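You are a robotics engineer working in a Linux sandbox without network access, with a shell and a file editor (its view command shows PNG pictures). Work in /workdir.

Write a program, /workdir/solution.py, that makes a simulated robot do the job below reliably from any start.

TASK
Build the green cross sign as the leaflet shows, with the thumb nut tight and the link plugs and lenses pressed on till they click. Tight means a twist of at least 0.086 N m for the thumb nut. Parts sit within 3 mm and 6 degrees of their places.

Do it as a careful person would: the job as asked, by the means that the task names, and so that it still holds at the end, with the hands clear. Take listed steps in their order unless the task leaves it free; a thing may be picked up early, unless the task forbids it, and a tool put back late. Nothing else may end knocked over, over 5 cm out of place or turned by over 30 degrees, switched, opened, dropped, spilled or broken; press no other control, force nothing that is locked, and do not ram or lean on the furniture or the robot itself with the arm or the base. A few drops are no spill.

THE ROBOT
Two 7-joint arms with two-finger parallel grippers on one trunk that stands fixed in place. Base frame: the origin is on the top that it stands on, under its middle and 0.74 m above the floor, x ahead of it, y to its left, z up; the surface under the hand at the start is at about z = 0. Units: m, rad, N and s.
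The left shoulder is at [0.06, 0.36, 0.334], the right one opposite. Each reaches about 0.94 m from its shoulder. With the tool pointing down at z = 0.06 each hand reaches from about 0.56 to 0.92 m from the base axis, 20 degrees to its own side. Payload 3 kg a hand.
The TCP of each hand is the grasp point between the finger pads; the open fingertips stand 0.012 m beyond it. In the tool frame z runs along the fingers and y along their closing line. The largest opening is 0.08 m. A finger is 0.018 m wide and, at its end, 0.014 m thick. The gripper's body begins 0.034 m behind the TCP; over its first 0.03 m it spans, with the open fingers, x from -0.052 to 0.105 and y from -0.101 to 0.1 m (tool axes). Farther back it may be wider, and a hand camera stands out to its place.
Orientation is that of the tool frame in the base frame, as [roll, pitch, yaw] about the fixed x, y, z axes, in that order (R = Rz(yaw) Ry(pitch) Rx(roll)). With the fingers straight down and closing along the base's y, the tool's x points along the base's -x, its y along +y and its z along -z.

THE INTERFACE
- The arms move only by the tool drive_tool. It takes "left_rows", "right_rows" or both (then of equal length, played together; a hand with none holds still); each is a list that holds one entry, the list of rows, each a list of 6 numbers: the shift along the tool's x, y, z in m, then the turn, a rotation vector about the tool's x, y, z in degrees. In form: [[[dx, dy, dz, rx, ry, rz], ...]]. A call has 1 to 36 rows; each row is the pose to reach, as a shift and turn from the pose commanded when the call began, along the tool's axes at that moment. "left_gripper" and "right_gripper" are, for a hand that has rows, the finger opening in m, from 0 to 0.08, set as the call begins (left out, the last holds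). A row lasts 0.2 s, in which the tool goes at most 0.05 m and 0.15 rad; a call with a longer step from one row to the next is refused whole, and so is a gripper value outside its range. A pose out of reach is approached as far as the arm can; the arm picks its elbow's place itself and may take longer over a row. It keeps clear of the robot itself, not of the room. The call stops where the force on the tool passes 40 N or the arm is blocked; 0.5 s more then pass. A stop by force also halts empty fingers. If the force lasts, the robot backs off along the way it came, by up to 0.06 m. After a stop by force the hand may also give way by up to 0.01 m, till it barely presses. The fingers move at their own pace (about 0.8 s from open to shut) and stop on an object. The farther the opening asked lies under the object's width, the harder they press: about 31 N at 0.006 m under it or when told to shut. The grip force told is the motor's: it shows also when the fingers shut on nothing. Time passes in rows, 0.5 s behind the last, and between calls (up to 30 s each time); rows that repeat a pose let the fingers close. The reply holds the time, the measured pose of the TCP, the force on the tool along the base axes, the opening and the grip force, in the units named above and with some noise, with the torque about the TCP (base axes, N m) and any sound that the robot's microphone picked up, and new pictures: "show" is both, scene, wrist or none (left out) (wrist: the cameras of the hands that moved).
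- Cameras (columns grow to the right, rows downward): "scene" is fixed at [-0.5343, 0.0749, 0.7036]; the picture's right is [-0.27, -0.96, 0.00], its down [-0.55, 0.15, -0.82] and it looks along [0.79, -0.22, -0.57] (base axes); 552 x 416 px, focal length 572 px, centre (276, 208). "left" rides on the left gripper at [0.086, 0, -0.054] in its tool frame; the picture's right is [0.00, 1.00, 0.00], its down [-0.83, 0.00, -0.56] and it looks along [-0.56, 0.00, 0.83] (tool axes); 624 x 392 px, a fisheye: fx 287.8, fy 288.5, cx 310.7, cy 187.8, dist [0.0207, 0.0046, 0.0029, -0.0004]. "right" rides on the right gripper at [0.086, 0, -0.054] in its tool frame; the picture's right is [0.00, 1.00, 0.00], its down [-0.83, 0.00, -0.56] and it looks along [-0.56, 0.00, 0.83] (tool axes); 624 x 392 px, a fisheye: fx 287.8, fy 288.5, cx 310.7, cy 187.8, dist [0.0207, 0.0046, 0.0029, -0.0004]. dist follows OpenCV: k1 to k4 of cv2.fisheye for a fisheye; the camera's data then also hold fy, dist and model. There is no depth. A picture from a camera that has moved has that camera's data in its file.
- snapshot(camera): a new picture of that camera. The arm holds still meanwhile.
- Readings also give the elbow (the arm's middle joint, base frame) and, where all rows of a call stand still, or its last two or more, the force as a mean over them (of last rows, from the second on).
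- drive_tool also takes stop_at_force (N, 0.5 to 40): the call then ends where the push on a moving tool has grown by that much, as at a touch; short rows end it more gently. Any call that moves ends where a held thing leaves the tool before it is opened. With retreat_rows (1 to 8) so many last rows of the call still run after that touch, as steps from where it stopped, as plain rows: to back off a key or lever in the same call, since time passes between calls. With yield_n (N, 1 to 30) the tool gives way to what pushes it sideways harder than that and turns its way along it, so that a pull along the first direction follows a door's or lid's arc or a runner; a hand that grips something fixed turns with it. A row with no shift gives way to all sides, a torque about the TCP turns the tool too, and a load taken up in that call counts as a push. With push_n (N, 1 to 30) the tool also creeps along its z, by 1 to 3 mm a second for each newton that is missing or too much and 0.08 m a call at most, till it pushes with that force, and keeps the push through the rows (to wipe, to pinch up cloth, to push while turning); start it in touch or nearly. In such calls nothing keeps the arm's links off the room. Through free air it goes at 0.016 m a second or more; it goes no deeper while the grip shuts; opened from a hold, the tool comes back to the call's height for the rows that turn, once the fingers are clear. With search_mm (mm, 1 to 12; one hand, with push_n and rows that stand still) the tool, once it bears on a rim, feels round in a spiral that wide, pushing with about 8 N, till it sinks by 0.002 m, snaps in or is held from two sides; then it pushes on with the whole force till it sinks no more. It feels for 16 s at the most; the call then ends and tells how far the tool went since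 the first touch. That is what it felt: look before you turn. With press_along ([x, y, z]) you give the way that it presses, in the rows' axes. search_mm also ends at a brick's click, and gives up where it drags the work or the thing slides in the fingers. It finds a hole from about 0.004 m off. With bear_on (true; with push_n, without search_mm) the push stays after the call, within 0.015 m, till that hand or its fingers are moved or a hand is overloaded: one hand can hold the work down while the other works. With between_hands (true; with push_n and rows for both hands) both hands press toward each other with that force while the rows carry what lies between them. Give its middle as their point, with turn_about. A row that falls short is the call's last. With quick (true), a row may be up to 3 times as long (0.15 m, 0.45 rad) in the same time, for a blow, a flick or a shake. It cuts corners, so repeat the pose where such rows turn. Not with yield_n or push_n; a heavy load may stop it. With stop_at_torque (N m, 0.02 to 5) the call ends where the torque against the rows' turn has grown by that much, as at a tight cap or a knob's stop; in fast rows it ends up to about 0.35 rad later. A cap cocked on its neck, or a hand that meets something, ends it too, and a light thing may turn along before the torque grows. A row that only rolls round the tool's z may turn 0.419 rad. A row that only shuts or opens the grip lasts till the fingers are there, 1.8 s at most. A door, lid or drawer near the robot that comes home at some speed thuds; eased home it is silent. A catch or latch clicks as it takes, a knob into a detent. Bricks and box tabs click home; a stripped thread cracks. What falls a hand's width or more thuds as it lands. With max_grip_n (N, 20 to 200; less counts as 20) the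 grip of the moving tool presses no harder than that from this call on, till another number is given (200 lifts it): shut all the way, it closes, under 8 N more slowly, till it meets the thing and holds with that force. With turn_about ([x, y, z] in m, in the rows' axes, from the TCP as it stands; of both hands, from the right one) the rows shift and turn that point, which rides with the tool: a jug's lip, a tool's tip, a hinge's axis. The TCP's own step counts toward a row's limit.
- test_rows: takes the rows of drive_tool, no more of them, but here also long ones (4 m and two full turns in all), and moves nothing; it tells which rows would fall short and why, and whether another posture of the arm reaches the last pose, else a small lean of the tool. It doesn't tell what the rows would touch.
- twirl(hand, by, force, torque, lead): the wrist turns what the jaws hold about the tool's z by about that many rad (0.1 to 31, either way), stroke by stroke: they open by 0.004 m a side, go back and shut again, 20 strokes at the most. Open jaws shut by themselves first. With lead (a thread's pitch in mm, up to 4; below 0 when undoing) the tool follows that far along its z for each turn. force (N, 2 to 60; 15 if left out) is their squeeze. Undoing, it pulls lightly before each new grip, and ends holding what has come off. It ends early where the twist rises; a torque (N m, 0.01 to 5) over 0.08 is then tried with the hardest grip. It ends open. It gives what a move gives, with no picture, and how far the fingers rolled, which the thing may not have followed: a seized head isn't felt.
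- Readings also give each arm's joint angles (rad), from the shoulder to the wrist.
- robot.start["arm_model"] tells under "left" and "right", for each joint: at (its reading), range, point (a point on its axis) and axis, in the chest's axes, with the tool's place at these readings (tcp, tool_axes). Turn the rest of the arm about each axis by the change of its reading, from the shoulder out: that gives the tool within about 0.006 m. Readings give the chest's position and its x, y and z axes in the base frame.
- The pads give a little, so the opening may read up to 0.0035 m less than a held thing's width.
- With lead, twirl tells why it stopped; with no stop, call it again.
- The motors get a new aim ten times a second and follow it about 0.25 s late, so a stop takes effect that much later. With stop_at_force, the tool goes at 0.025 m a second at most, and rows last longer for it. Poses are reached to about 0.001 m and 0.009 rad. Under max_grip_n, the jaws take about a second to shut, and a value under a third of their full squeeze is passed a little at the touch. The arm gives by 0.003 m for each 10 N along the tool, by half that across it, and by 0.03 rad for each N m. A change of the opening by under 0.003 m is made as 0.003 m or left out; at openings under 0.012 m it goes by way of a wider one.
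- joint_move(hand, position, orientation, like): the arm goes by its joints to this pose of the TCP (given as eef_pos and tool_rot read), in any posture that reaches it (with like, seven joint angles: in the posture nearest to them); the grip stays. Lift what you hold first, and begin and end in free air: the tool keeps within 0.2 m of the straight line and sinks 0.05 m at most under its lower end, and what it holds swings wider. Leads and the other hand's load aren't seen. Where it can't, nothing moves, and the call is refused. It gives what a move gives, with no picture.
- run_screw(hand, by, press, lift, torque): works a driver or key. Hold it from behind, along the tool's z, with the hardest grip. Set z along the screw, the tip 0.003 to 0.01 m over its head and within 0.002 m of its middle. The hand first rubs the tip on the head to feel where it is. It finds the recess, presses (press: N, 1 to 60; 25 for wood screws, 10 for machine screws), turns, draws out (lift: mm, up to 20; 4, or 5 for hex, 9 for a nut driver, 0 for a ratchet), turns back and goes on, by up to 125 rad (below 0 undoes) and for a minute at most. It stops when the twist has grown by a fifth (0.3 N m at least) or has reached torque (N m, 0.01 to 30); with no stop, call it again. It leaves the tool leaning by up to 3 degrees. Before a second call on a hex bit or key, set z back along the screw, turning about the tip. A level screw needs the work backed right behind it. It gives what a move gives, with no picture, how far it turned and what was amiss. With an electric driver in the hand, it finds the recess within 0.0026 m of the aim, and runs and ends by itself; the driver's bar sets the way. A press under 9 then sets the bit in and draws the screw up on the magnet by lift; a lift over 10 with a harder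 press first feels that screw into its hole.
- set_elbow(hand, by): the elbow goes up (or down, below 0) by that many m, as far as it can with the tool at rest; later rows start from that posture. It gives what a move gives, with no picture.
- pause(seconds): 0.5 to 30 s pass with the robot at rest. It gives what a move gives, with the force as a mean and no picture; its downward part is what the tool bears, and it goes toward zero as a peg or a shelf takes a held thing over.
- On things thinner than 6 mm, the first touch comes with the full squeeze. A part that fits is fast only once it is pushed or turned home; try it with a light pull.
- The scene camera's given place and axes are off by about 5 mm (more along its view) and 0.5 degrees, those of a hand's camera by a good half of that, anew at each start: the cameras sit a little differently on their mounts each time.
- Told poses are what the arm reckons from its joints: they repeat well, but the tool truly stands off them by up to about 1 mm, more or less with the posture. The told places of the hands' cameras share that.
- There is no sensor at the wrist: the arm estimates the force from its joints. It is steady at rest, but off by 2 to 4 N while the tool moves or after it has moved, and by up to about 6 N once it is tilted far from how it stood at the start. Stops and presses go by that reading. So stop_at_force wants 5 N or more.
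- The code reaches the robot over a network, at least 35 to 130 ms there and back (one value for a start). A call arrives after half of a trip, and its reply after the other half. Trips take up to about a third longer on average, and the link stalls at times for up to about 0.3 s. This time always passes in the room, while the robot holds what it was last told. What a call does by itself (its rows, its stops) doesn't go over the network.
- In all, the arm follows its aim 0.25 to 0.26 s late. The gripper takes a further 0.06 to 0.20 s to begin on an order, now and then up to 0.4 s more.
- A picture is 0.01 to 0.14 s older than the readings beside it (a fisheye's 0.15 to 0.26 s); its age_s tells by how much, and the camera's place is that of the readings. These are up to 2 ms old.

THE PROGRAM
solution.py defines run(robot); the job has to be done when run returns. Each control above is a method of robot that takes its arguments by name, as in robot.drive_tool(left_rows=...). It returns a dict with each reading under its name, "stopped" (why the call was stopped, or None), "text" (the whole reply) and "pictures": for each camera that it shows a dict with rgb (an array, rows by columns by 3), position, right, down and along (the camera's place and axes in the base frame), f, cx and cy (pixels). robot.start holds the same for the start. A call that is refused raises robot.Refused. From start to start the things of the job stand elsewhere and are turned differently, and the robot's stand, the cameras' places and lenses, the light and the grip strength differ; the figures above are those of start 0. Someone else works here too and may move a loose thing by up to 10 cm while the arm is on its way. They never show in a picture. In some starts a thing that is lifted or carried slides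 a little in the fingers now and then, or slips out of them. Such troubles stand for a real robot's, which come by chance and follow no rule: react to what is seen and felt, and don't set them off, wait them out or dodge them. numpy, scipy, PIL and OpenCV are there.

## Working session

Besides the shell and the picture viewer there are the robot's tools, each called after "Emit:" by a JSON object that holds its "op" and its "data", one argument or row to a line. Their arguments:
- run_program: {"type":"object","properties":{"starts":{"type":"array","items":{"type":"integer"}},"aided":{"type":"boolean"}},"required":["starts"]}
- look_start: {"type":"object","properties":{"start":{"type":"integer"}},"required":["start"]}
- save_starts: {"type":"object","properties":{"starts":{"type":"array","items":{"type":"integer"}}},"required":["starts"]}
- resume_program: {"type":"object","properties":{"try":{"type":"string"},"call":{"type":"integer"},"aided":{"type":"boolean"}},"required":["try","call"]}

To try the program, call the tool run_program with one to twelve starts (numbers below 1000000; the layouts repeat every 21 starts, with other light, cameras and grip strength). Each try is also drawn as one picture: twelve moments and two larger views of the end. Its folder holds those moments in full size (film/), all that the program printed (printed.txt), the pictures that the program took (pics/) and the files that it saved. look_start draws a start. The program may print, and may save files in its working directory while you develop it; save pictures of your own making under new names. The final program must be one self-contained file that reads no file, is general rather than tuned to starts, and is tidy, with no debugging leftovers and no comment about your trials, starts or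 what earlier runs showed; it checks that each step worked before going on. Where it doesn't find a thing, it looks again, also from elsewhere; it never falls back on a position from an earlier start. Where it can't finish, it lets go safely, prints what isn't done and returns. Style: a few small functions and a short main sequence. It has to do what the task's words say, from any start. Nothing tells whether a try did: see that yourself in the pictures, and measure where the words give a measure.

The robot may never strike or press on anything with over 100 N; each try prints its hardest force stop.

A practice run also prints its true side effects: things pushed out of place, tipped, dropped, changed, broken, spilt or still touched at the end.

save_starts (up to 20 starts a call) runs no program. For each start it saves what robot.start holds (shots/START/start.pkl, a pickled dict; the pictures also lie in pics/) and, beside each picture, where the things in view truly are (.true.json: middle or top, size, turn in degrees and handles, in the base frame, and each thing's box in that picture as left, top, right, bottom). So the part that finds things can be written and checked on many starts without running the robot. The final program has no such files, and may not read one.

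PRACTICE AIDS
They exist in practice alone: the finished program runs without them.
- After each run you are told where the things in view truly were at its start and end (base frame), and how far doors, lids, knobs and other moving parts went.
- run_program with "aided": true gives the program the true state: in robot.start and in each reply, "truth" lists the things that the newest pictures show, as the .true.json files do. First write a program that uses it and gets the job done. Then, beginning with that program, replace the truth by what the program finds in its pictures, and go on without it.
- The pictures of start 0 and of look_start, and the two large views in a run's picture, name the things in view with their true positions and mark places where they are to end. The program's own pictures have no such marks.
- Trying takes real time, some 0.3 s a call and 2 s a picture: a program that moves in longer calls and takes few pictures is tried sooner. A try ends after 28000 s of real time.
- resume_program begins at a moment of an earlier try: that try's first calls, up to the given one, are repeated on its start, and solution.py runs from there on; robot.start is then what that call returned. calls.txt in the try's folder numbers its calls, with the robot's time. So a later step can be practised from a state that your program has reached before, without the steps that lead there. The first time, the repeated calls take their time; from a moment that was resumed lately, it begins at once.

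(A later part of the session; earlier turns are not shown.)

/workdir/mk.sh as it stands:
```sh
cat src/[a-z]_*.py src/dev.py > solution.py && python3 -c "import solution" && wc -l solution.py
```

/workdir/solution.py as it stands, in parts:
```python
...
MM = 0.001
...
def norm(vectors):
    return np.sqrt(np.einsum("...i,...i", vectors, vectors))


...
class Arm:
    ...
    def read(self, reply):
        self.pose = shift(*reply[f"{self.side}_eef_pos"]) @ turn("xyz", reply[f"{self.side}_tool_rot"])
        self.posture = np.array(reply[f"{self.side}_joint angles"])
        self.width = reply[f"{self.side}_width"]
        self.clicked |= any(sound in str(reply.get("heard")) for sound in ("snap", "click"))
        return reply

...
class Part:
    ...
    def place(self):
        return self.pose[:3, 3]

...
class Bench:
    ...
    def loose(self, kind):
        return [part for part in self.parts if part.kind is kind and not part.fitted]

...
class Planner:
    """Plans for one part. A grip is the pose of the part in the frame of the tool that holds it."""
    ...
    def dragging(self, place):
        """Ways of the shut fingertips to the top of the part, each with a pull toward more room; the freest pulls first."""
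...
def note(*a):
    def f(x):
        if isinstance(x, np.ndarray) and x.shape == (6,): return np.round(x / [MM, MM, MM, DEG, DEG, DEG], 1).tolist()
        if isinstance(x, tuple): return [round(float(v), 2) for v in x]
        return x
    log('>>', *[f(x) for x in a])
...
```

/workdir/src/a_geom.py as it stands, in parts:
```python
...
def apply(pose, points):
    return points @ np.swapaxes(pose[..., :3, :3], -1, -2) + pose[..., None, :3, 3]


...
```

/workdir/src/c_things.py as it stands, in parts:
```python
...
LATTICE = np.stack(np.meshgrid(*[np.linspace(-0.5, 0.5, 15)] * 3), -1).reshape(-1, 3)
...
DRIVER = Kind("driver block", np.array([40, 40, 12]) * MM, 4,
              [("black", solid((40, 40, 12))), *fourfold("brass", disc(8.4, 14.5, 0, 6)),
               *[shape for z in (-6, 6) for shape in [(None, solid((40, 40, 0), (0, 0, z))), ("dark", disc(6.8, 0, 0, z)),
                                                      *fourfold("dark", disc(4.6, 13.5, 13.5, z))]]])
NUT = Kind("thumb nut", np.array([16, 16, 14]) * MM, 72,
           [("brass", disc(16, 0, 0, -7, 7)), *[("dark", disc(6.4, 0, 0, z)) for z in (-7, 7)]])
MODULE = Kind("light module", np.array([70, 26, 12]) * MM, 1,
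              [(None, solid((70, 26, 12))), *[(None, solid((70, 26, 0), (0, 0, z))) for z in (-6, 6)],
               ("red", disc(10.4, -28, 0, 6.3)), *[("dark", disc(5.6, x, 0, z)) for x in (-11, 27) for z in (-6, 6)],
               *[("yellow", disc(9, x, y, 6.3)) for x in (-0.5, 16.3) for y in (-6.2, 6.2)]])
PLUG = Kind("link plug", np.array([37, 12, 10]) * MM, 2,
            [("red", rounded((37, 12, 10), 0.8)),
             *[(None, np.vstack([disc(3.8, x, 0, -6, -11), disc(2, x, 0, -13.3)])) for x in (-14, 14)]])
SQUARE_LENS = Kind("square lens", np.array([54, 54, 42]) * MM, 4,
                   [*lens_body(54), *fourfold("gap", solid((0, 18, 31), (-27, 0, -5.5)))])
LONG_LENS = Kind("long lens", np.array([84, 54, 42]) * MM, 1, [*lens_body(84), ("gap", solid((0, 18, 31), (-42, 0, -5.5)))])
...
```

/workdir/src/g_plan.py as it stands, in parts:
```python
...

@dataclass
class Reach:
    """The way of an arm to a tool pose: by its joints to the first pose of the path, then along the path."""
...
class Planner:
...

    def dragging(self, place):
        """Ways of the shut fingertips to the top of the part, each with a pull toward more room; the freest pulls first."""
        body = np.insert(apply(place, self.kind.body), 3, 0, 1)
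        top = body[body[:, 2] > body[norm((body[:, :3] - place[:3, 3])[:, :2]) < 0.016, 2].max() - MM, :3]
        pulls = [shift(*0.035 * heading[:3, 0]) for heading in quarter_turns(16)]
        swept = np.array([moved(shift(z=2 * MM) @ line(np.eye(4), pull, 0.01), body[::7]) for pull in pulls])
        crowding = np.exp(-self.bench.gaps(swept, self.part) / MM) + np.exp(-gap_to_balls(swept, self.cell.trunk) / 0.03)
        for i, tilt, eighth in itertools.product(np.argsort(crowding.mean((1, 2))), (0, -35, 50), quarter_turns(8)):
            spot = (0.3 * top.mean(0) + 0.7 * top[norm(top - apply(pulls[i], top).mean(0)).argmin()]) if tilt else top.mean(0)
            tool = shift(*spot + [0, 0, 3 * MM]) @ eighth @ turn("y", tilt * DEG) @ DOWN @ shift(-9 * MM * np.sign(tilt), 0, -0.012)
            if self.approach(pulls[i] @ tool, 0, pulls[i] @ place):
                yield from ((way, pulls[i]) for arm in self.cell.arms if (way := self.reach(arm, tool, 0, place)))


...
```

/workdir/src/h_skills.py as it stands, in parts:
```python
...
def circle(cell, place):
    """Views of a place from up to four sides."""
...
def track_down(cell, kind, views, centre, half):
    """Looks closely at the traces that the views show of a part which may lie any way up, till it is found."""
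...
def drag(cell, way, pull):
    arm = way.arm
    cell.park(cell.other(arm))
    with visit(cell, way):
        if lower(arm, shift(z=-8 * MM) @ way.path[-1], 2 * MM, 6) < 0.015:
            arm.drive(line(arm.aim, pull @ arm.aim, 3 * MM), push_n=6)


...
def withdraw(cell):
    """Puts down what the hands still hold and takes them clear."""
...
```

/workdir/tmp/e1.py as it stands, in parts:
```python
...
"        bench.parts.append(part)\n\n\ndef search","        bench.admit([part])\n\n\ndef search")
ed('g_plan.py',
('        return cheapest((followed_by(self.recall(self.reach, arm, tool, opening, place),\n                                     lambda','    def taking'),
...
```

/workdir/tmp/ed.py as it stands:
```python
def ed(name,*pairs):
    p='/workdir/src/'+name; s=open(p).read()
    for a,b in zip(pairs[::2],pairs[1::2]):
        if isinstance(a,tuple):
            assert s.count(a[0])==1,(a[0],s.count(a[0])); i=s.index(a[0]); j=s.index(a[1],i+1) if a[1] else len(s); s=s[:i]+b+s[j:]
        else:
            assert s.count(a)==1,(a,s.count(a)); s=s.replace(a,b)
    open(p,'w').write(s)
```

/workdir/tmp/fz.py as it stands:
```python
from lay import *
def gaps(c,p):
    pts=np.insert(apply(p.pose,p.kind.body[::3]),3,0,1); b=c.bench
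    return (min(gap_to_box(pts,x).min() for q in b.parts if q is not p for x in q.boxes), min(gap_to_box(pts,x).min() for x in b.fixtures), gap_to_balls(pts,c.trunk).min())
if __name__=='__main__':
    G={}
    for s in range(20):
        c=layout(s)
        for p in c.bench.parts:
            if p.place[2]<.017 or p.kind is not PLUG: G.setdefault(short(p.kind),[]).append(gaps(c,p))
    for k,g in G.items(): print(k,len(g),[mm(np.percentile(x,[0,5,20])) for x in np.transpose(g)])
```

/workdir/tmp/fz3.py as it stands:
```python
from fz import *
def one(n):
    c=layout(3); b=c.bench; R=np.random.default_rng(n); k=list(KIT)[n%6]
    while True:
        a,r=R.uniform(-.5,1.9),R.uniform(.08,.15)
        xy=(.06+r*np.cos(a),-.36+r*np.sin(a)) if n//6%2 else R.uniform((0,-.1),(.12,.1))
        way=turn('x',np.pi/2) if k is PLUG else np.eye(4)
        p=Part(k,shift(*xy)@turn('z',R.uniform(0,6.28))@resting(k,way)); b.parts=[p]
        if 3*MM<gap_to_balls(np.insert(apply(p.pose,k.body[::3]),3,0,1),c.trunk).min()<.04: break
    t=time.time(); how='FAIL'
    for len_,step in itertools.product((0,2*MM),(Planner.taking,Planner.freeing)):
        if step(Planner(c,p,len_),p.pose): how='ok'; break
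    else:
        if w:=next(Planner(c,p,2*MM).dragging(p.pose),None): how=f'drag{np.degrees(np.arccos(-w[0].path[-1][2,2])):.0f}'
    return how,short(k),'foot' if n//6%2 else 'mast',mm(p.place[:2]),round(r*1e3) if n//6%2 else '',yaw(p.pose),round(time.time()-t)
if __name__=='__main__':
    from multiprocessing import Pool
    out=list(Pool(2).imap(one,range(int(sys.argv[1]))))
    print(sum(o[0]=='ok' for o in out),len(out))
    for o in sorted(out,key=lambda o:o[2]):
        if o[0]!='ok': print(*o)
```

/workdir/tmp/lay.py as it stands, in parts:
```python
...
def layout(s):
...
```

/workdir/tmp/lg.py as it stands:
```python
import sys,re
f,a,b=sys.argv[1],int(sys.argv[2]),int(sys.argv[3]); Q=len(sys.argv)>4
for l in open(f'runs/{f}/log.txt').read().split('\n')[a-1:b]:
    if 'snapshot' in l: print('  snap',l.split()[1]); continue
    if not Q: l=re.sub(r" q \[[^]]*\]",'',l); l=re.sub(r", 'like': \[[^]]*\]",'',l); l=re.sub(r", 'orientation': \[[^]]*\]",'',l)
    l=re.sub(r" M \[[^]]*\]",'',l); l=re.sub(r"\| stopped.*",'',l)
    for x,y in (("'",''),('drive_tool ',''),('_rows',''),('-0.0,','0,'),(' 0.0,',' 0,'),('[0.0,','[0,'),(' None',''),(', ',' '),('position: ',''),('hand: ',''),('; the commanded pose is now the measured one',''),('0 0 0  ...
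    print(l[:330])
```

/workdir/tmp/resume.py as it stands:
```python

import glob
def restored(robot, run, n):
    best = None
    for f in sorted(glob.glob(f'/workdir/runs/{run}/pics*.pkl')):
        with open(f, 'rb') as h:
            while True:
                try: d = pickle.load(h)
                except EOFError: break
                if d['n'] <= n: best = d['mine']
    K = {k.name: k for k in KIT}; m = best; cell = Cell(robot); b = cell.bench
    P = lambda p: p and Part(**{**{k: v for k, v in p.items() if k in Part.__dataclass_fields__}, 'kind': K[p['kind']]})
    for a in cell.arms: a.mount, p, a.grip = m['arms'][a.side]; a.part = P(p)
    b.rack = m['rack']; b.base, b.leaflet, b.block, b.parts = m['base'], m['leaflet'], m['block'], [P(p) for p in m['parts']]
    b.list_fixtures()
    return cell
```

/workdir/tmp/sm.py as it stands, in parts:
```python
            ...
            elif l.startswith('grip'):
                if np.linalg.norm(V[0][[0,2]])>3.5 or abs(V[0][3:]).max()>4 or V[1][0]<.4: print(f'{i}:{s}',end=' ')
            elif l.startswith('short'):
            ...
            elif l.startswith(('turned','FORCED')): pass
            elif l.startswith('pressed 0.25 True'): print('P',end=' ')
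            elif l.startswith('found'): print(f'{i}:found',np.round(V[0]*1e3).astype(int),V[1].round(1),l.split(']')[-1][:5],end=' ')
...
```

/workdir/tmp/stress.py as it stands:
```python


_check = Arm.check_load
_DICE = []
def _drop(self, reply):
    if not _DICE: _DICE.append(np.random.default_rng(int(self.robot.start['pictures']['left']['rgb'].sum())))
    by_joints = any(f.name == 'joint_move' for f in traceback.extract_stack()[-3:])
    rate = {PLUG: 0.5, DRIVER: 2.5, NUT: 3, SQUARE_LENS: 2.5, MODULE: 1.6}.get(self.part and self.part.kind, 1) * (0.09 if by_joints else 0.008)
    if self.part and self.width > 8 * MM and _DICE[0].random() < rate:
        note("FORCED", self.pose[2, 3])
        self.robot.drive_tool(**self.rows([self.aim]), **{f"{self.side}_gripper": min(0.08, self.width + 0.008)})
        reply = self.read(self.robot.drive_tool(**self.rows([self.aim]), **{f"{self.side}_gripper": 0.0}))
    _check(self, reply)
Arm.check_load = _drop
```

```bash
cd /workdir && cat > tmp/x.py <<'E'
from fz import *
im=np.full((900,900,3),255,np.uint8); px=lambda p:np.round(np.c_[(0.3-p[:,1])*1000,(0.8-p[:,0])*1000]).astype(np.int32)
col={DRIVER:(0,0,0),NUT:(0,160,220),MODULE:(200,100,0),PLUG:(0,0,255),SQUARE_LENS:(0,200,0),LONG_LENS:(0,120,0)}
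for s in range(20):
    c=layout(s)
    for p in c.bench.parts: cv2.polylines(im,[cv2.convexHull(px(apply(p.pose,p.kind.body)))],True,col[p.kind],1+(s==18))
for B in c.trunk[c.trunk[:,2]-c.trunk[:,3]<.03]: cv2.circle(im,px(B[None])[0].tolist(),int(B[3]*1e3),(150,150,150),2)
for y in (-.36,.36): cv2.circle(im,px(np.array([[.06,y]]))[0].tolist(),105,(255,0,255),1)
for pose,size in c.bench.fixtures: cv2.polylines(im,[cv2.convexHull(px(apply(pose,LATTICE*size)))],True,(120,120,120),1)
cv2.imwrite('tmp/a.png',im)
E
OMP_NUM_THREADS=1 python3 tmp/x.py
```

```text
(no output)
```

View /workdir/tmp/a.png

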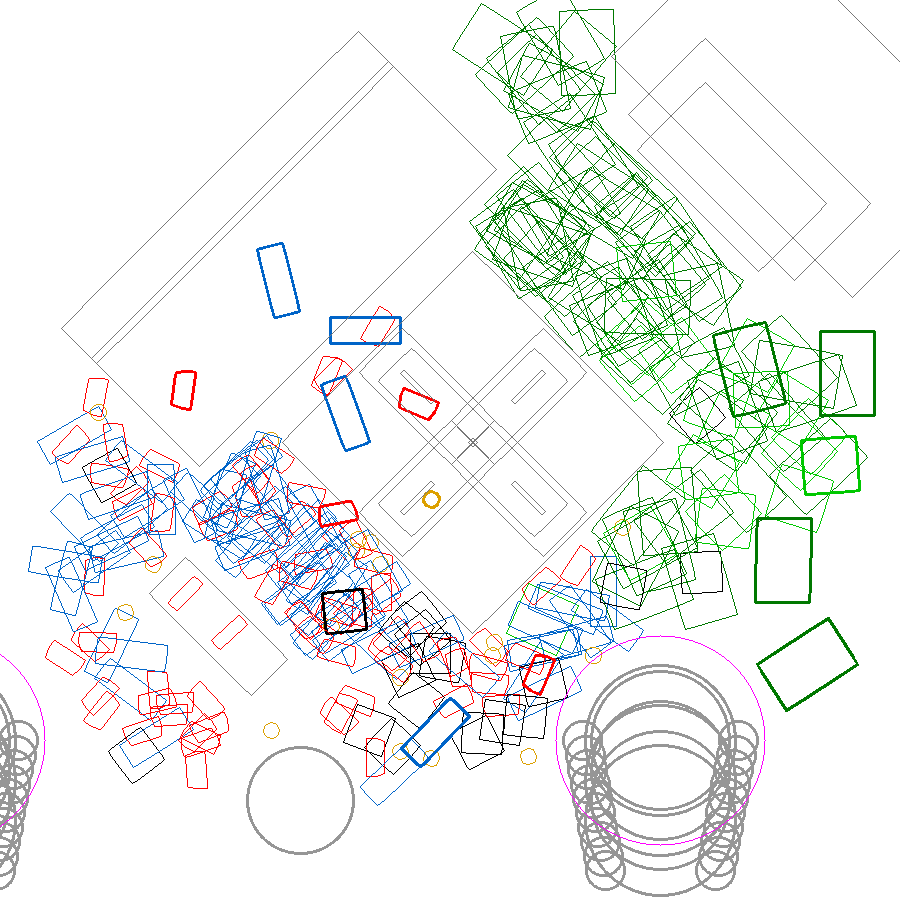

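```bash
cd /workdir && sed -i 's/R.uniform(-.5,1.9)/R.uniform(.2,1.75)/; s/if 3\*MM<gap_to_balls/if 15*MM<gap_to_balls/; s/.min()<.04: break/.min()<.045: break/; s/R.uniform(.08,.15)/R.uniform(.08,.17)/; s/k=list(KIT)\[n%6\]/k=[DRIVER,NUT,MODULE,PLUG,MODULE,PLUG][n%6]/; s/n\/\/6%2/n\/\/6%4/g' tmp/fz3.py && OMP_NUM_THREADS=1 timeout 560 python3 tmp/fz3.py 192
```

```text
186 192
FAIL plug foot [123.6, -284.1] 99 -31.8 7
FAIL nut foot [137.6, -296.6] 100 65.5 7
FAIL nut foot [154.5, -331.1] 99 107.7 7
FAIL plug foot [130.7, -287.8] 101 -36.8 6
drag35 mod foot [165.9, -331.8] 110 -85.3 5
drag35 plug foot [112.4, -268.7] 105 -35.9 6
```

```bash
cd /workdir && sed -i 's/arm.drive(line(arm.aim, pull @ arm.aim, 3 \* MM), push_n=6)/arm.drive(line(arm.aim, pull @ arm.aim, 3 * MM), push_n=6, press_along=(-arm.aim[2, :3]).tolist())/' src/h_skills.py && grep -n snapshot runs/034_start78/log.txt | sed -n 10,13p && cat > tmp/t.py <<'E'

def _run(robot):
    cell = restored(robot, '034_start78', 60)
    for kind, at in (MODULE, (0.179, -0.28)), (PLUG, (0.148, -0.037)), (LONG_LENS, (0.285, -0.338)), (NUT, (0.236, 0.147)):
        stuck = min(cell.bench.loose(kind), key=lambda p: norm(p.place[:2] - at))
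        way, pull = next(w for w in Planner(cell, stuck, 2 * MM).dragging(stuck.pose) if w[0].path[-1][2, 2] > -0.9)
        note(kind.name, stuck.place, pull[:3, 3], way.path[-1][:3, 2])
        drag(cell, way, pull)
        cell.bench.parts.remove(stuck)
        track_down(cell, kind, circle(cell, stuck.place), stuck.place, 0.25)
    withdraw(cell)
E
sh mk.sh; cat tmp/resume.py tmp/t.py >> solution.py
```

```text
48:# 48 snapshot {'camera': 'left'} 
53:# 53 snapshot {'camera': 'left'} 
59:# 58 snapshot {'camera': 'left'} 
63:# 62 snapshot {'camera': 'left'} 
1717 solution.py
```

Emit:
{"op": "resume_program", "data": {
  "try": "034_start78",
  "call": 52,
  "aided": true
}}

```text
start 78: the program crashed; ended at 107 s after 0 calls; force stops 0; side effects: none; picture: runs/035_start78/film.png
truly, at the start (base frame, m): driver block middle [0.078, -0.202, 0.006], turned -98.0 degrees; light module middle [0.31, 0.071, 0.006], turned -24.0 degrees; light module middle [0.179, -0.28, 0.006], turned 36.0 degrees; light module middle [0.227, -0.013, 0.006], turned -56.0 degrees; light module middle [0.279, 0.168, 0.006], turned -50.0 degrees; thumb nut middle [0.236, 0.147, 0.007], turned -67.0 degrees; square lens middle [0.445, -0.457, 0.021], turned -120.0 degrees; link plug middle [0.148, -0.037, 0.006], turned -105.0 degrees; long lens middle [0.285, -0.338, 0.021], turned 141.0 degrees; link plug middle [0.359, 0.185, 0.006], turned -171.0 degrees; long lens middle [0.54, -0.362, 0.021], turned 36.0 degrees; link plug middle [0.208, -0.081, 0.006], turned 1.0 degrees; long lens middle [0.588, -0.243, 0.021], turned 38.0 degrees; link plug middle [0.207, 0.115, 0.014], turned -44.0 degrees; long lens middle [0.735, -0.224, 0.021], turned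 -47.0 degrees; sign leaflet middle [0.551, 0.021, 0.133], turned -45.0 degrees
truly, at the end (base frame, m): driver block middle [0.078, -0.202, 0.006], turned -98.0 degrees; light module middle [0.31, 0.071, 0.006], turned -24.0 degrees; light module middle [0.179, -0.28, 0.006], turned 36.0 degrees; light module middle [0.227, -0.013, 0.006], turned -56.0 degrees; light module middle [0.279, 0.168, 0.006], turned -50.0 degrees; thumb nut middle [0.236, 0.147, 0.007], turned -67.0 degrees; square lens middle [0.445, -0.457, 0.021], turned -120.0 degrees; link plug middle [0.148, -0.037, 0.006], turned -105.0 degrees; long lens middle [0.285, -0.338, 0.021], turned 141.0 degrees; long lens middle [0.54, -0.362, 0.021], turned 36.0 degrees; link plug middle [0.208, -0.081, 0.006], turned 1.0 degrees; long lens middle [0.588, -0.243, 0.021], turned 38.0 degrees; link plug middle [0.207, 0.115, 0.014], turned -44.0 degrees; long lens middle [0.735, -0.224, 0.021], turned -47.0 degrees; plug block middle [0.169, 0.076, 0.006], turned -44.0 degrees
Traceback (most recent call last):
  File "solution.py", line 1715, in run
    try: _run(Spy(robot))
         ~~~~^^^^^^^^^^^^
  File "solution.py", line 1739, in _run
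    way, pull = next(w for w in Planner(cell, stuck, 2 * MM).dragging(stuck.pose) if w[0].path[-1][2, 2] > -0.9)
                ~~~~^^^^^^^^^^^^^^^^^^^^^^^^^^^^^^^^^^^^^^^^^^^^^^^^^^^^^^^^^^^^^^^^^^^^^^^^^^^^^^^^^^^^^^^^^^^^
StopIteration
```

```bash
cd /workdir && R=$(ls -t runs | head -1); echo $R; grep -E ">>|push_n|Error" runs/$R/log.txt | sed 's/ q \[[^]]*\]//' | cut -c1-330
```

```text
035_start78
```

```bash
cd /workdir/tmp && cat > e.py <<'E'
from ed import ed
s=open('src_bak_034/g_plan.py').read()
ed('g_plan.py',('    def dragging(','@dataclass\nclass Pass'),s[s.index('    def dragging('):s.index('@dataclass\nclass Pass')])
ed('h_skills.py',', press_along=(-arm.aim[2, :3]).tolist())',')')
E
python3 e.py; cd ..; diff -r src tmp/src_bak_034; sh mk.sh; cat tmp/stress.py >> solution.py
```

```text
1715 solution.py
```

Emit:
{"op": "run_program", "data": {
  "starts": [74,75,76,77,79,80,81,82],
  "aided": true
}}

```text
start 74: the program ran to its end; ended at 4187 s after 2284 calls; force stops 0; side effects: none; picture: runs/036_start74/film.png
truly, at the start (base frame, m): driver block middle [0.181, -0.118, 0.006], turned -141.0 degrees; light module middle [0.239, 0.206, 0.006], turned -55.0 degrees; light module middle [0.191, -0.265, 0.006], turned 68.0 degrees; light module middle [0.279, -0.014, 0.006], turned 28.0 degrees; light module middle [0.269, 0.055, 0.006], turned 51.0 degrees; thumb nut middle [0.145, -0.192, 0.007], turned 174.0 degrees; square lens middle [0.391, -0.491, 0.021], turned 148.0 degrees; link plug middle [0.287, 0.138, 0.006], turned 172.0 degrees; long lens middle [0.504, -0.298, 0.021], turned 58.0 degrees; link plug middle [0.425, -0.032, 0.006], turned -45.0 degrees; long lens middle [0.254, -0.344, 0.021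], turned 24.0 degrees; link plug middle [0.183, -0.033, 0.006], turned 55.0 degrees; long lens middle [0.317, -0.438, 0.021], turned 42.0 degrees; link plug middle [0.099, 0.144, 0.006], turned -77.0 degrees; long lens middle [0.634, -0.256, 0.021], turned 44.0 degrees; sign leaflet middle [0.551, 0.021, 0.133], turned -45.0 degrees
truly, at the end (base frame, m): square lens middle [0.358, -0.173, 0.038], turned -45.0 degrees; long lens middle [0.408, -0.123, 0.038], turned 45.0 degrees; long lens middle [0.408, -0.222, 0.038], turned -45.0 degrees; long lens middle [0.308, -0.222, 0.038], turned -135.0 degrees; link plug middle [0.378, -0.153, 0.036], turned -135.0 degrees; long lens middle [0.308, -0.123, 0.038], turned 135.0 degrees

start 75: the program ran to its end; ended at 1830 s after 911 calls; force stops 0; side effects: none; picture: runs/036_start75/film.png
truly, at the start (base frame, m): driver block middle [0.054, -0.092, 0.006], turned 137.0 degrees; light module middle [0.154, -0.078, 0.006], turned -65.0 degrees; light module middle [0.273, 0.216, 0.006], turned -136.0 degrees; light module middle [0.222, -0.016, 0.006], turned 146.0 degrees; light module middle [0.328, 0.062, 0.006], turned -50.0 degrees; square lens middle [0.529, -0.346, 0.021], turned 96.0 degrees; link plug middle [0.158, 0.203, 0.006], turned 88.0 degrees; long lens middle [0.256, -0.347, 0.021], turned -61.0 degrees; link plug middle [0.063, 0.099, 0.006], turned -116.0 degrees; long lens middle [0.429, -0.399, 0.021], turned 118.0 degrees; link plug middle [0.089, 0.198, 0.006], turned 142.0 degrees; long lens middle [0.561, -0.216, 0.021], turned 36.0 degrees; link plug middle [0.272, 0.025, 0.006], turned -140.0 degrees; long lens middle [0.708, -0.256, 0.021],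 turned -105.0 degrees; sign leaflet middle [0.551, 0.021, 0.133], turned -45.0 degrees; side panel middle [0.61, -0.418, 0.046], turned -135.0 degrees
truly, at the end (base frame, m): driver block middle [0.358, -0.172, 0.028], turned -45.0 degrees; light module middle [0.309, -0.123, 0.028], turned 135.0 degrees; light module middle [0.408, -0.223, 0.028], turned -45.0 degrees; light module middle [0.407, -0.123, 0.028], turned 45.0 degrees; light module middle [0.365, -0.261, 0.025], turned -31.0 degrees; thumb nut middle [0.358, -0.173, 0.041], turned -20.0 degrees; square lens middle [0.529, -0.346, 0.021], turned 96.0 degrees; link plug middle [0.158, 0.203, 0.006], turned 88.0 degrees; long lens middle [0.256, -0.347, 0.021], turned -61.0 degrees; link plug middle [0.063, 0.099, 0.006], turned -116.0 degrees; long lens middle [0.429, -0.399, 0.021], turned 118.0 degrees; link plug middle [0.089, 0.198, 0.006], turned 142.0 degrees; long lens middle [0.561, -0.216, 0.021], turned 36.0 degrees; link plug middle [0.272, 0.025, 0.006], turned -140.0 degrees; long lens middle [0.708, -0.256, 0.021], turned -105.0 degrees
Stopped because the fingers met something on their way to the light module. Not fitted: light module (1), link plug (4), square lens (1), long lens (4).

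start 76: the program ran to its end; ended at 2171 s after 1236 calls; force stops 0; side effects: none; picture: runs/036_start76/film.png
truly, at the start (base frame, m): driver block middle [0.171, -0.106, 0.006], turned -41.0 degrees; light module middle [0.267, -0.002, 0.006], turned 134.0 degrees; light module middle [0.18, -0.307, 0.006], turned -126.0 degrees; light module middle [0.257, 0.189, 0.006], turned -65.0 degrees; light module middle [0.329, 0.159, 0.006], turned -127.0 degrees; thumb nut middle [0.188, 0.175, 0.007], turned 136.0 degrees; square lens middle [0.302, -0.499, 0.021], turned 72.0 degrees; link plug middle [0.181, -0.004, 0.006], turned -137.0 degrees; long lens middle [0.491, -0.293, 0.021], turned 131.0 degrees; link plug middle [0.327, 0.049, 0.006], turned -141.0 degrees; long lens middle [0.554, -0.376, 0.021], turned 34.0 degrees; link plug middle [0.239, -0.074, 0.006], turned -104.0 degrees; long lens middle [0.574, -0.236, 0.021], turned 62.0 degrees; link plug middle [0.133, -0.187, 0.006], turned 75.0 degrees; long lens middle [0.633, -0.298, 0.021], turned 46.0 degrees; sign leaflet middle [0.551, 0.021, 0.133], turned -45.0 degrees
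truly, at the end (base frame, m): light module middle [0.407, -0.223, 0.028], turned -45.0 degrees; square lens middle [0.358, -0.173, 0.038], turned -135.0 degrees; long lens middle [0.408, -0.123, 0.038], turned 45.0 degrees; long lens middle [0.408, -0.222, 0.038], turned -45.0 degrees; link plug middle [0.378, -0.193, 0.036], turned 135.0 degrees; long lens middle [0.308, -0.123, 0.038], turned 135.0 degrees; long lens middle [0.308, -0.222, 0.038], turned -135.0 degrees

start 77: the program ran to its end; ended at 2953 s after 1737 calls; force stops 1, the hardest at 45 N; side effects: dr label tipped; dr label was pushed out of place; picture: runs/036_start77/film.png
truly, at the start (base frame, m): driver block middle [0.163, -0.122, 0.006], turned -51.0 degrees; light module middle [0.177, -0.048, 0.006], turned -58.0 degrees; light module middle [0.153, -0.244, 0.006], turned 100.0 degrees; light module middle [0.249, 0.174, 0.006], turned -77.0 degrees; light module middle [0.271, 0.081, 0.006], turned -122.0 degrees; thumb nut middle [0.273, -0.322, 0.007], turned -83.0 degrees; square lens middle [0.445, -0.376, 0.021], turned -53.0 degrees; link plug middle [0.043, -0.075, 0.006], turned -180.0 degrees; long lens middle [0.219, -0.399, 0.021], turned -164.0 degrees; link plug middle [0.305, -0.005, 0.006], turned 79.0 degrees; long lens middle [0.739, -0.268, 0.021], turned 140.0 degrees; link plug middle [0.069, 0.157, 0.006], turned 108.0 degrees; long lens middle [0.515, -0.269, 0.021], turned 36.0 degrees; link plug middle [0.225, 0.003, 0.006], turned 74.0 degrees; long lens middle [0.577, -0.346, 0.021], turned 46.0 degrees; sign leaflet middle [0.525, 0.046, 0.133], turned -46.0 degrees
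truly, at the end (base frame, m): square lens middle [0.358, -0.173, 0.038], turned -45.0 degrees; long lens middle [0.408, -0.222, 0.038], turned -45.0 degrees; long lens middle [0.308, -0.123, 0.038], turned 135.0 degrees; long lens middle [0.408, -0.123, 0.038], turned 45.0 degrees; link plug middle [0.378, -0.152, 0.036], turned 45.0 degrees; long lens middle [0.308, -0.222, 0.038], turned -135.0 degrees

start 79: the program ran to its end; ended at 583 s after 131 calls; force stops 0; side effects: none; picture: runs/036_start79/film.png
truly, at the start (base frame, m): driver block middle [0.118, -0.243, 0.006], turned -167.0 degrees; light module middle [0.146, 0.169, 0.006], turned 83.0 degrees; light module middle [0.279, 0.002, 0.006], turned 41.0 degrees; light module middle [0.028, -0.094, 0.006], turned -47.0 degrees; light module middle [0.293, 0.153, 0.006], turned -58.0 degrees; thumb nut middle [0.158, -0.194, 0.007], turned 168.0 degrees; square lens middle [0.454, -0.334, 0.021], turned 131.0 degrees; link plug middle [0.137, -0.094, 0.006], turned -128.0 degrees; long lens middle [0.211, -0.344, 0.021], turned 111.0 degrees; link plug middle [0.088, -0.04, 0.006], turned -28.0 degrees; long lens middle [0.39, -0.427, 0.021], turned -160.0 degrees; link plug middle [0.03, 0.104, 0.006], turned 4.0 degrees; long lens middle [0.553, -0.296, 0.021], turned 65.0 degrees; link plug middle [0.203, -0.082, 0.006], turned 127.0 degrees; long lens middle [0.698, -0.257, 0.021], turned 112.0 degrees; sign leaflet middle [0.551, 0.021, 0.133], turned -45.0 degrees
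truly, at the end (base frame, m): driver block middle [0.118, -0.243, 0.006], turned -167.0 degrees; light module middle [0.146, 0.169, 0.006], turned 83.0 degrees; light module middle [0.279, 0.002, 0.006], turned 41.0 degrees; light module middle [0.028, -0.094, 0.006], turned -47.0 degrees; light module middle [0.293, 0.153, 0.006], turned -58.0 degrees; thumb nut middle [0.158, -0.194, 0.007], turned 168.0 degrees; square lens middle [0.454, -0.334, 0.021], turned 131.0 degrees; link plug middle [0.137, -0.094, 0.006], turned -128.0 degrees; long lens middle [0.211, -0.344, 0.021], turned 111.0 degrees; link plug middle [0.088, -0.04, 0.006], turned -28.0 degrees; long lens middle [0.39, -0.427, 0.021], turned -160.0 degrees; link plug middle [0.03, 0.104, 0.006], turned 4.0 degrees; long lens middle [0.553, -0.296, 0.021], turned 65.0 degrees; link plug middle [0.203, -0.082, 0.006], turned 127.0 degrees; long lens middle [0.698, -0.257, 0.021], turned 112.0 degrees
Stopped because no driver block can be grasped where it lies. Not fitted: driver block (1), thumb nut (1), light module (4), link plug (4), square lens (1), long lens (4).

start 80: the program ran to its end; ended at 2658 s after 1559 calls; force stops 0; side effects: none; picture: runs/036_start80/film.png
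truly, at the start (base frame, m): driver block middle [0.067, -0.182, 0.006], turned -2.0 degrees; light module middle [0.209, -0.074, 0.006], turned -57.0 degrees; light module middle [0.232, -0.024, 0.006], turned -43.0 degrees; light module middle [0.332, 0.042, 0.006], turned -17.0 degrees; light module middle [0.206, 0.229, 0.006], turned 23.0 degrees; thumb nut middle [0.042, -0.131, 0.007], turned -137.0 degrees; square lens middle [0.257, -0.34, 0.021], turned 120.0 degrees; link plug middle [0.215, -0.24, 0.006], turned -48.0 degrees; long lens middle [0.467, -0.321, 0.021], turned 43.0 degrees; link plug middle [0.142, -0.226, 0.006], turned -113.0 degrees; long lens middle [0.375, -0.417, 0.021], turned 55.0 degrees; link plug middle [0.252, 0.153, 0.006], turned 42.0 degrees; long lens middle [0.553, -0.228, 0.021], turned 41.0 degrees; link plug middle [0.105, 0.201, 0.006], turned -43.0 degrees; long lens middle [0.751, -0.202, 0.021], turned -123.0 degrees; sign leaflet middle [0.545, 0.04, 0.133], turned -45.0 degrees
truly, at the end (base frame, m): square lens middle [0.358, -0.173, 0.038], turned 45.0 degrees; link plug middle [0.378, -0.152, 0.036], turned 45.0 degrees; long lens middle [0.408, -0.123, 0.038], turned 45.0 degrees; long lens middle [0.408, -0.222, 0.038], turned -45.0 degrees; long lens middle [0.308, -0.123, 0.038], turned 135.0 degrees; long lens middle [0.308, -0.222, 0.038], turned -135.0 degrees

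start 81: the program ran to its end; ended at 3024 s after 1616 calls; force stops 0; side effects: none; picture: runs/036_start81/film.png
truly, at the start (base frame, m): driver block middle [0.189, -0.044, 0.006], turned 96.0 degrees; light module middle [0.068, -0.135, 0.006], turned -44.0 degrees; light module middle [0.387, -0.045, 0.006], turned -160.0 degrees; light module middle [0.52, 0.022, 0.006], turned -166.0 degrees; light module middle [0.47, -0.065, 0.006], turned -90.0 degrees; thumb nut middle [0.301, -0.131, 0.007], turned -84.0 degrees; square lens middle [0.335, -0.53, 0.021], turned -86.0 degrees; link plug middle [0.396, -0.117, 0.006], turned 67.0 degrees; long lens middle [0.24, -0.483, 0.021], turned -1.0 degrees; link plug middle [0.127, -0.238, 0.006], turned -23.0 degrees; long lens middle [0.136, -0.507, 0.021], turned 123.0 degrees; link plug middle [0.411, 0.117, 0.006], turned -8.0 degrees; long lens middle [0.431, -0.449, 0.021], turned 14.0 degrees; link plug middle [0.287, -0.037, 0.006], turned -79.0 degrees; long lens middle [0.427, -0.547, 0.021], turned 180.0 degrees; side panel middle [0.336, -0.626, 0.046], turned -180.0 degrees
truly, at the end (base frame, m): square lens middle [0.331, -0.275, 0.038], turned 0.0 degrees; long lens middle [0.402, -0.275, 0.038], turned 0.0 degrees; long lens middle [0.331, -0.204, 0.038], turned 90.0 degrees; long lens middle [0.261, -0.275, 0.038], turned -180.0 degrees; long lens middle [0.331, -0.345, 0.038], turned -90.0 degrees

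start 82: the program ran to its end; ended at 1644 s after 956 calls; force stops 1, the hardest at 41 N; side effects: none; picture: runs/036_start82/film.png
truly, at the start (base frame, m): driver block middle [0.214, -0.323, 0.006], turned 169.0 degrees; light module middle [0.234, -0.073, 0.006], turned -150.0 degrees; light module middle [0.222, 0.229, 0.006], turned -14.0 degrees; light module middle [0.269, 0.048, 0.006], turned -51.0 degrees; light module middle [0.325, 0.066, 0.006], turned -46.0 degrees; square lens middle [0.331, -0.408, 0.021], turned 98.0 degrees; link plug middle [0.158, -0.122, 0.006], turned 35.0 degrees; long lens middle [0.509, -0.356, 0.021], turned -49.0 degrees; long lens middle [0.426, -0.496, 0.021], turned 80.0 degrees; link plug middle [0.215, 0.028, 0.006], turned 149.0 degrees; long lens middle [0.553, -0.241, 0.021], turned 71.0 degrees; link plug middle [0.067, 0.102, 0.006], turned 136.0 degrees; long lens middle [0.713, -0.253, 0.021], turned -119.0 degrees; sign leaflet middle [0.551, 0.021, 0.133], turned -45.0 degrees; label clip middle [0.543, -0.567, 0.014], turned -45.0 degrees; side panel middle [0.61, -0.418, 0.046], turned -135.0 degrees
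truly, at the end (base frame, m): square lens middle [0.358, -0.173, 0.038], turned -45.0 degrees; long lens middle [0.408, -0.222, 0.038], turned -45.0 degrees; long lens middle [0.308, -0.222, 0.038], turned -135.0 degrees; long lens middle [0.408, -0.123, 0.038], turned 45.0 degrees; long lens middle [0.308, -0.123, 0.038], turned 135.0 degrees
```

```bash
cd /workdir; sh mk.sh; sed -i "s/pressed 0.25 True/pressed 0.28 True/; s/V\[1\]\[0\]<.4: print(f'{i}:{s}'/V[1][0]<.25: print(f'{i}:{s}'/" tmp/sm.py; cat runs/036_*/printed.txt; for r in runs/036_*; do echo $r $(grep -c "heard: snap" $r/log.txt) $(grep -c slipped $r/log.txt) $(grep -c SETBACK $r/log.txt); done
```

```text
1715 solution.py
Stopped because the fingers met something on their way to the light module. Not fitted: light module (1), link plug (4), square lens (1), long lens (4).
Stopped because no driver block can be grasped where it lies. Not fitted: driver block (1), thumb nut (1), light module (4), link plug (4), square lens (1), long lens (4).
runs/036_start74 9 23 34
runs/036_start75 0 7 17
runs/036_start76 9 9 12
runs/036_start77 9 14 27
runs/036_start79 0 0 16
runs/036_start80 9 17 17
runs/036_start81 9 11 22
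runs/036_start82 9 5 7
```

Emit:
{"op": "save_starts", "data": {
  "starts": [75,77,79]
}}

```text
shots/75: start.pkl, pics/000_scene.true.json, pics/000_right.true.json, pics/000_left.true.json
shots/77: start.pkl, pics/000_scene.true.json, pics/000_right.true.json, pics/000_left.true.json
shots/79: start.pkl, pics/000_scene.true.json, pics/000_right.true.json, pics/000_left.true.json
```

```bash
cd /workdir && python3 tmp/sm.py 036_start79 | tr -d '\n' | sed 's/no dri can be grasped where it lies/NOGRASP/g'; echo; python3 tmp/sm.py 031_start58 027_start16 | head -8 | cut -c1-200; OMP_NUM_THREADS=1 python3 tmp/tl.py 031_start58 50 75 dri; grep -n snapshot runs/036_start79/log.txt | tr '\n' ' ' | sed "s/snapshot {'camera': //g" | cut -c1-700
```

```text
== start79:   31!!NOGRASP   84!!NOGRASP 91:found [ 118 -246    6] [ 0. -0.  1.]  0.65   92!!NOGRASP 96:found [ 118 -246    6] [-0.  0.  1.]  0.74   97!!NOGRASP 101:found [ 118 -247    6] [-0.  0.  1.]  0.71   102!!NOGRASP 106:found [ 118 -247    6] [0. 0. 1.]  0.74   107!!NOGRASP 111:found [ 118 -246    6] [-0.  0.  1.]  0.71   112!!NOGRASP 116:found [ 118 -247    6] [0. 0. 1.]  0.72   117!!NOGRASP 121:found [ 118 -246    6] [0. 0. 1.]  0.72   122!!NOGRASP 126:found [ 118 -246    6] [-0.  0.  1.]  0.74   127!!NOGRASP 131:found [ 118 -247    6] [-0.  0.  1.]  0.74   132!!NOGRASP 136:found [ 118 -246    6] [-0.  0.  1.]  0.72   137!!NOGRASP 141:found [ 118 -247    6] [-0. -0. -1.]  0.80   142!!NOGRASP 146:found [ 118 -246    6] [0. 0. 1.]  0.73   147!!NOGRASP 151:found [ 118 -247    6] [-0.  0.  1.]  0.74   152!!NOGRASP 156:found [ 118 -247    6] [0. 0. 1.]  0.73   157!!NOGRASP | refs 30 snaps 0
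== start58: L 244:mod short8 L L L P L 
  817!!lon differs | refs 5 snaps 9
== start16: 
  56!!dri differs 
  62!!dri is not where it was 80:found [ 119 -242    6] [-0. -0.  1.]  0.70 
  109!!a dri slipped 125:found [325 -20  18] [-0. -0.  1.]  0.66 
  166!!there is less room round nut than it seemed 
  188!!a nut slipped 205:found [351 -42  19] [ 0. -0.  1.]  0.83 269:mod short9 375:grip mod [-0.1 0.2 -0.3 3.5 -0.3 10.5] [0.6 0] L L 
54 find_a l [110, -207, 72] t26 T (118, -243, 6, -167, 0) M (119, -241, 6, -167, '+z0')
    55 seen  [0.4 0.7 -0.0 -0.0 -0.0 0.4] 0.6301 0.0
59 pick_u l [116, -231, 16] t26 T (118, -243, 6, -166, 0) M (118, -242, 6, -166, '+z0')
63 check_ l [110, -207, 71] t26 T (113, -219, 60, -166, 0) M (113, -219, 60, -166, '+z0')
    65 grip  [-1.0 -0.0 0.9 0.0 0.2 -0.0] [0.71 0.0]
68 check_ l [332, -74, 84] t26 T (341, -65, 74, -45, 0) M (341, -65, 73, -45, '+z0')
    71 grip  [-0.2 -0.0 0.2 -0.0 -0.1 0.0] [0.66 0.0]
    74 laid 0.0005 0
6:# 6 'left'}  11:# 11 'right'}  15:# 15 'right'}  18:# 18 'right'}  25:# 25 'right'}  28:# 28 'right'}  83:# 82 'left'}  90:# 88 'left'}  95:# 91 'left'}  100:# 94 'left'}  105:# 97 'left'}  110:# 100 'left'}  115:# 103 'left'}  120:# 106 'left'}  125:# 109 'left'}  130:# 112 'left'}  135:# 115 'left'}  140:# 118 'left'}  145:# 121 'left'}  150:# 124 'left'}  155:# 127 'left'}  
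```

```bash
cd /workdir && python3 tmp/lg.py 036_start79 1 45 q | sed 's/orientation: \[[^]]*\]//; s/F \[.*\] w [0-9. ]*//' | cut -c1-260
```

```text
# 1 1.4 {left: [-0.0001 -0.0001 -0.0656 0 0 0 4]} -> [0.6378 -0.0451 0.3599] q [0.522 0.506 0.122 1.29 -0.061 1.347 0.644]  
# 2 2.2 {right: [0 0 -0.0147 0 0 0 1]} -> [0.4278 -0.4946 0.3599] q [-0.342 -0.504 -0.007 2.501 -0.005 1.145 -0.346]  
# 3 4.1 joint_move {right [0.36 -0.63 0.55]  like: [-0.784 -0.451 0.037 1.969 0.016 1.624 -0.05]} -> [0.3601 -0.6304 0.5501] q [-0.806 -0.452 0.054 1.969 0.023 1.621 -0.058]  cpu0.1
# 4 6.6 joint_move {left [0.5 0.2 0.33]  like: [0.293 -0.08 0.071 2.128 -0.037 1.352 -0.148]} -> [0.4996 0.2005 0.3303] q [0.293 -0.082 0.07 2.129 -0.037 1.353 -0.145]  cpu0.2
# 5 7.4 {left: [still 1]} -> [0.4999 0.2002 0.3302] q [0.295 -0.08 0.07 2.128 -0.038 1.353 -0.145]  
  snap 6
# 7 9.9 joint_move {left [0.45 0.37 0.58]  like: [-0.088 -0.464 0.044 1.899 0.02 1.706 -0.046]} -> [0.4507 0.3689 0.5803] q [-0.08 -0.461 0.042 1.895 0.014 1.707 -0.04]  cpu0.2
# 8 11.7 joint_move {right [0.551 -0.522 0.463]  like: [-0.371 -0.058 0.044 1.775 0.018 1.553 0.017]} -> [0.5509 -0.5215 0.4629] q [-0.37 -0.059 0.044 1.777 0.019 1.552 0.019]  cpu0.1
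# 9 14.0 joint_move {right [0.66 -0.3 0.33]  like: [0.063 0.336 0.033 1.581 0.014 1.486 0.093]} -> [0.6597 -0.3007 0.3303] q [0.03 0.335 0.075 1.583 -0.002 1.485 0.103]  
# 10 15.6 {right: [still 1]} -> [0.6599 -0.2996 0.3299] q [0.03 0.337 0.075 1.58 -0.002 1.485 0.105]  
  snap 11
# 12 18.2 joint_move {right [0.558 -0.438 0.346]  like: [-0.225 0.016 0.074 1.972 -0.01 1.413 -0.02]} -> [0.558 -0.4368 0.3454] q [-0.113 0.016 -0.037 1.974 -0.007 1.412 -0.019]  cpu0.2
# 13 20.4 joint_move {right [0.42 -0.52 0.33]  like: [-0.481 -0.304 0.074 2.364 -0.017 1.34 -0.145]} -> [0.4202 -0.5196 0.33] q [-0.456 -0.307 0.051 2.367 -0.021 1.337 -0.141]  
# 14 21.2 {right: [still 1]} -> [0.4202 -0.5196 0.3299] q [-0.456 -0.307 0.051 2.367 -0.021 1.337 -0.141]  
  snap 15
# 16 24.1 joint_move {right [0.28 -0.56 0.33]  like: [-1.359 -0.862 0.407 2.75 0.559 1.362 1.007]} -> [0.2808 -0.5594 0.3299] q [-1.314 -0.846 0.372 2.751 0.532 1.347 1.035]  cpu0.2
# 17 24.9 {right: [still 1]} -> [0.281 -0.5594 0.33] q [-1.312 -0.845 0.372 2.749 0.532 1.347 1.033]  
  snap 18
# 19 27.4 joint_move {right [0.362 -0.607 0.501]  like: [-1.012 -0.437 0.185 2.054 0.227 1.676 0.627]} -> [0.3622 -0.6073 0.5008] q [-0.977 -0.433 0.159 2.053 0.218 1.676 0.637]  cpu0.4
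# 20 29.8 joint_move {right [0.429 -0.448 0.457]  like: [-0.469 -0.466 0.154 2.187 0.134 1.584 0.305]} -> [0.4288 -0.449 0.4567] q [-0.468 -0.466 0.154 2.187 0.133 1.585 0.305]  
# 21 31.5 joint_move {right [0.417 -0.281 0.413]  like: [0.073 -0.496 0.123 2.321 0.042 1.493 -0.017]} -> [0.4163 -0.2815 0.4134] q [0.077 -0.499 0.12 2.325 0.038 1.492 -0.016]  
# 22 33.1 joint_move {right [0.333 -0.142 0.371]  like: [0.616 -0.525 0.092 2.455 -0.051 1.401 -0.339]} -> [0.3326 -0.1425 0.3715] q [0.604 -0.525 0.101 2.454 -0.045 1.405 -0.342]  
# 23 34.9 joint_move {right [0.2 -0.06 0.33]  like: [1.159 -0.554 0.061 2.588 -0.143 1.309 -0.661]} -> [0.1998 -0.0606 0.3298] q [1.133 -0.557 0.087 2.59 -0.134 1.307 -0.672]  
# 24 35.7 {right: [still 1]} -> [0.1998 -0.0607 0.33] q [1.131 -0.557 0.087 2.59 -0.133 1.307 -0.67]  
  snap 25
# 26 38.7 joint_move {right [0.42 -0.15 0.33]  like: [0.46 -0.233 0.072 2.293 -0.005 1.342 -0.081]} -> [0.42 -0.1499 0.3302] q [0.463 -0.234 0.072 2.292 -0.009 1.344 -0.079]  cpu0.2
# 27 39.5 {right: [still 1]} -> [0.42 -0.1499 0.3302] q [0.463 -0.234 0.072 2.292 -0.009 1.344 -0.079]  
  snap 28
# 29 45.3 joint_move {right [0.483 -0.403 0.44]  like: [-0.161 -0.343 0.055 2.13 0.004 1.484 -0.064]} -> [0.4825 -0.4027 0.4405] q [-0.15 -0.342 0.045 2.129 0.005 1.487 -0.063]  cpu3.1
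# 30 47.2 joint_move {right [0.36 -0.63 0.55]  like: [-0.784 -0.451 0.037 1.969 0.016 1.624 -0.05]} -> [0.3597 -0.6295 0.5506] q [-0.81 -0.452 0.056 1.969 0.026 1.627 -0.056]  
>> SETBACK no driver block can be grasped where it lies
# 31 78.6 joint_move {left [0.481 0.231 0.537]  like: [0.252 -0.362 0.045 1.928 -0.006 1.559 -0.395]} -> [0.4816 0.2293 0.5365] q [0.246 -0.36 0.052 1.927 -0.005 1.559 -0.394]  cpu52.8
# 32 80.0 joint_move {left [0.452 0.078 0.489]  like: [0.585 -0.262 0.048 1.961 -0.026 1.412 -0.751]} -> [0.4523 0.0763 0.4884] q [0.567 -0.262 0.063 1.963 -0.021 1.407 -0.754]  
# 33 81.5 joint_move {left [0.373 -0.109 0.405]  like: [0.928 -0.001 0.063 1.886 -0.024 1.242 -1.268]} -> [0.3731 -0.1107 0.4041] q [0.757 0.005 0.234 1.88 -0.024 1.246 -1.269]  
# 34 joint_move {left [0.202 -0.249 0.3]  like: [1.271 0.26 0.078 1.81 -0.023 1.072 -1.784]} REFUSED it found no way there; nothing moved
# 35 83.7 joint_move {left [0.297 -0.188 0.354]  like: [1.099 0.13 0.07 1.848 -0.024 1.157 -1.526]} -> [0.297 -0.1888 0.3545] q [1.052 0.133 0.12 1.843 -0.03 1.162 -1.52]  
# 36 joint_move {left [0.202 -0.249 0.3]  like: [1.271 0.26 0.078 1.81 -0.023 1.072 -1.784]} REFUSED it found no way there; nothing moved
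# 37 test {left: [-0.1128 0.0143 0.0532 0.3009 -0.7871 25.0433 7]} left hand would fall short: row 6 7 (row 6: the arm would meet the other arm; short by 0.01 m and 0.035 rad; no clear posture reaches the last pose from here; it does with the tool turned by [-
# 38 joint_move {left [0.202 -0.249 0.3]  like: [1.271 0.26 0.078 1.81 -0.023 1.072 -1.784]} REFUSED it found no way there; nothing moved
# 39 test {left: [-0.1128 0.0143 0.0532 0.3009 -0.7871 25.0433 7]} left hand would fall short: row 6 7 (row 6: the arm would meet the other arm; short by 0.01 m and 0.035 rad; no clear posture reaches the last pose from here; it does with the tool turned by [-
# 40 joint_move {left [0.202 -0.249 0.3]  like: [1.271 0.26 0.078 1.81 -0.023 1.072 -1.784]} REFUSED it found no way there; nothing moved
# 41 test {left: [-0.1128 0.0143 0.0532 0.3009 -0.7871 25.0433 7]} left hand would fall short: row 6 7 (row 6: the arm would meet the other arm; short by 0.01 m and 0.035 rad; no clear posture reaches the last pose from here; it does with the tool turned by [-
# 42 joint_move {left [0.202 -0.249 0.3]  like: [1.271 0.26 0.078 1.81 -0.023 1.072 -1.784]} REFUSED it found no way there; nothing moved
# 43 test {left: [-0.1128 0.0143 0.0532 0.3009 -0.7871 25.0433 7]} left hand would fall short: row 6 7 (row 6: the arm would meet the other arm; short by 0.01 m and 0.035 rad; no clear posture reaches the last pose from here; it does with the tool turned by [-
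# 44 joint_move {left [0.202 -0.249 0.3]  like: [1.271 0.26 0.078 1.81 -0.023 1.072 -1.784]} REFUSED it found no way there; nothing moved
```

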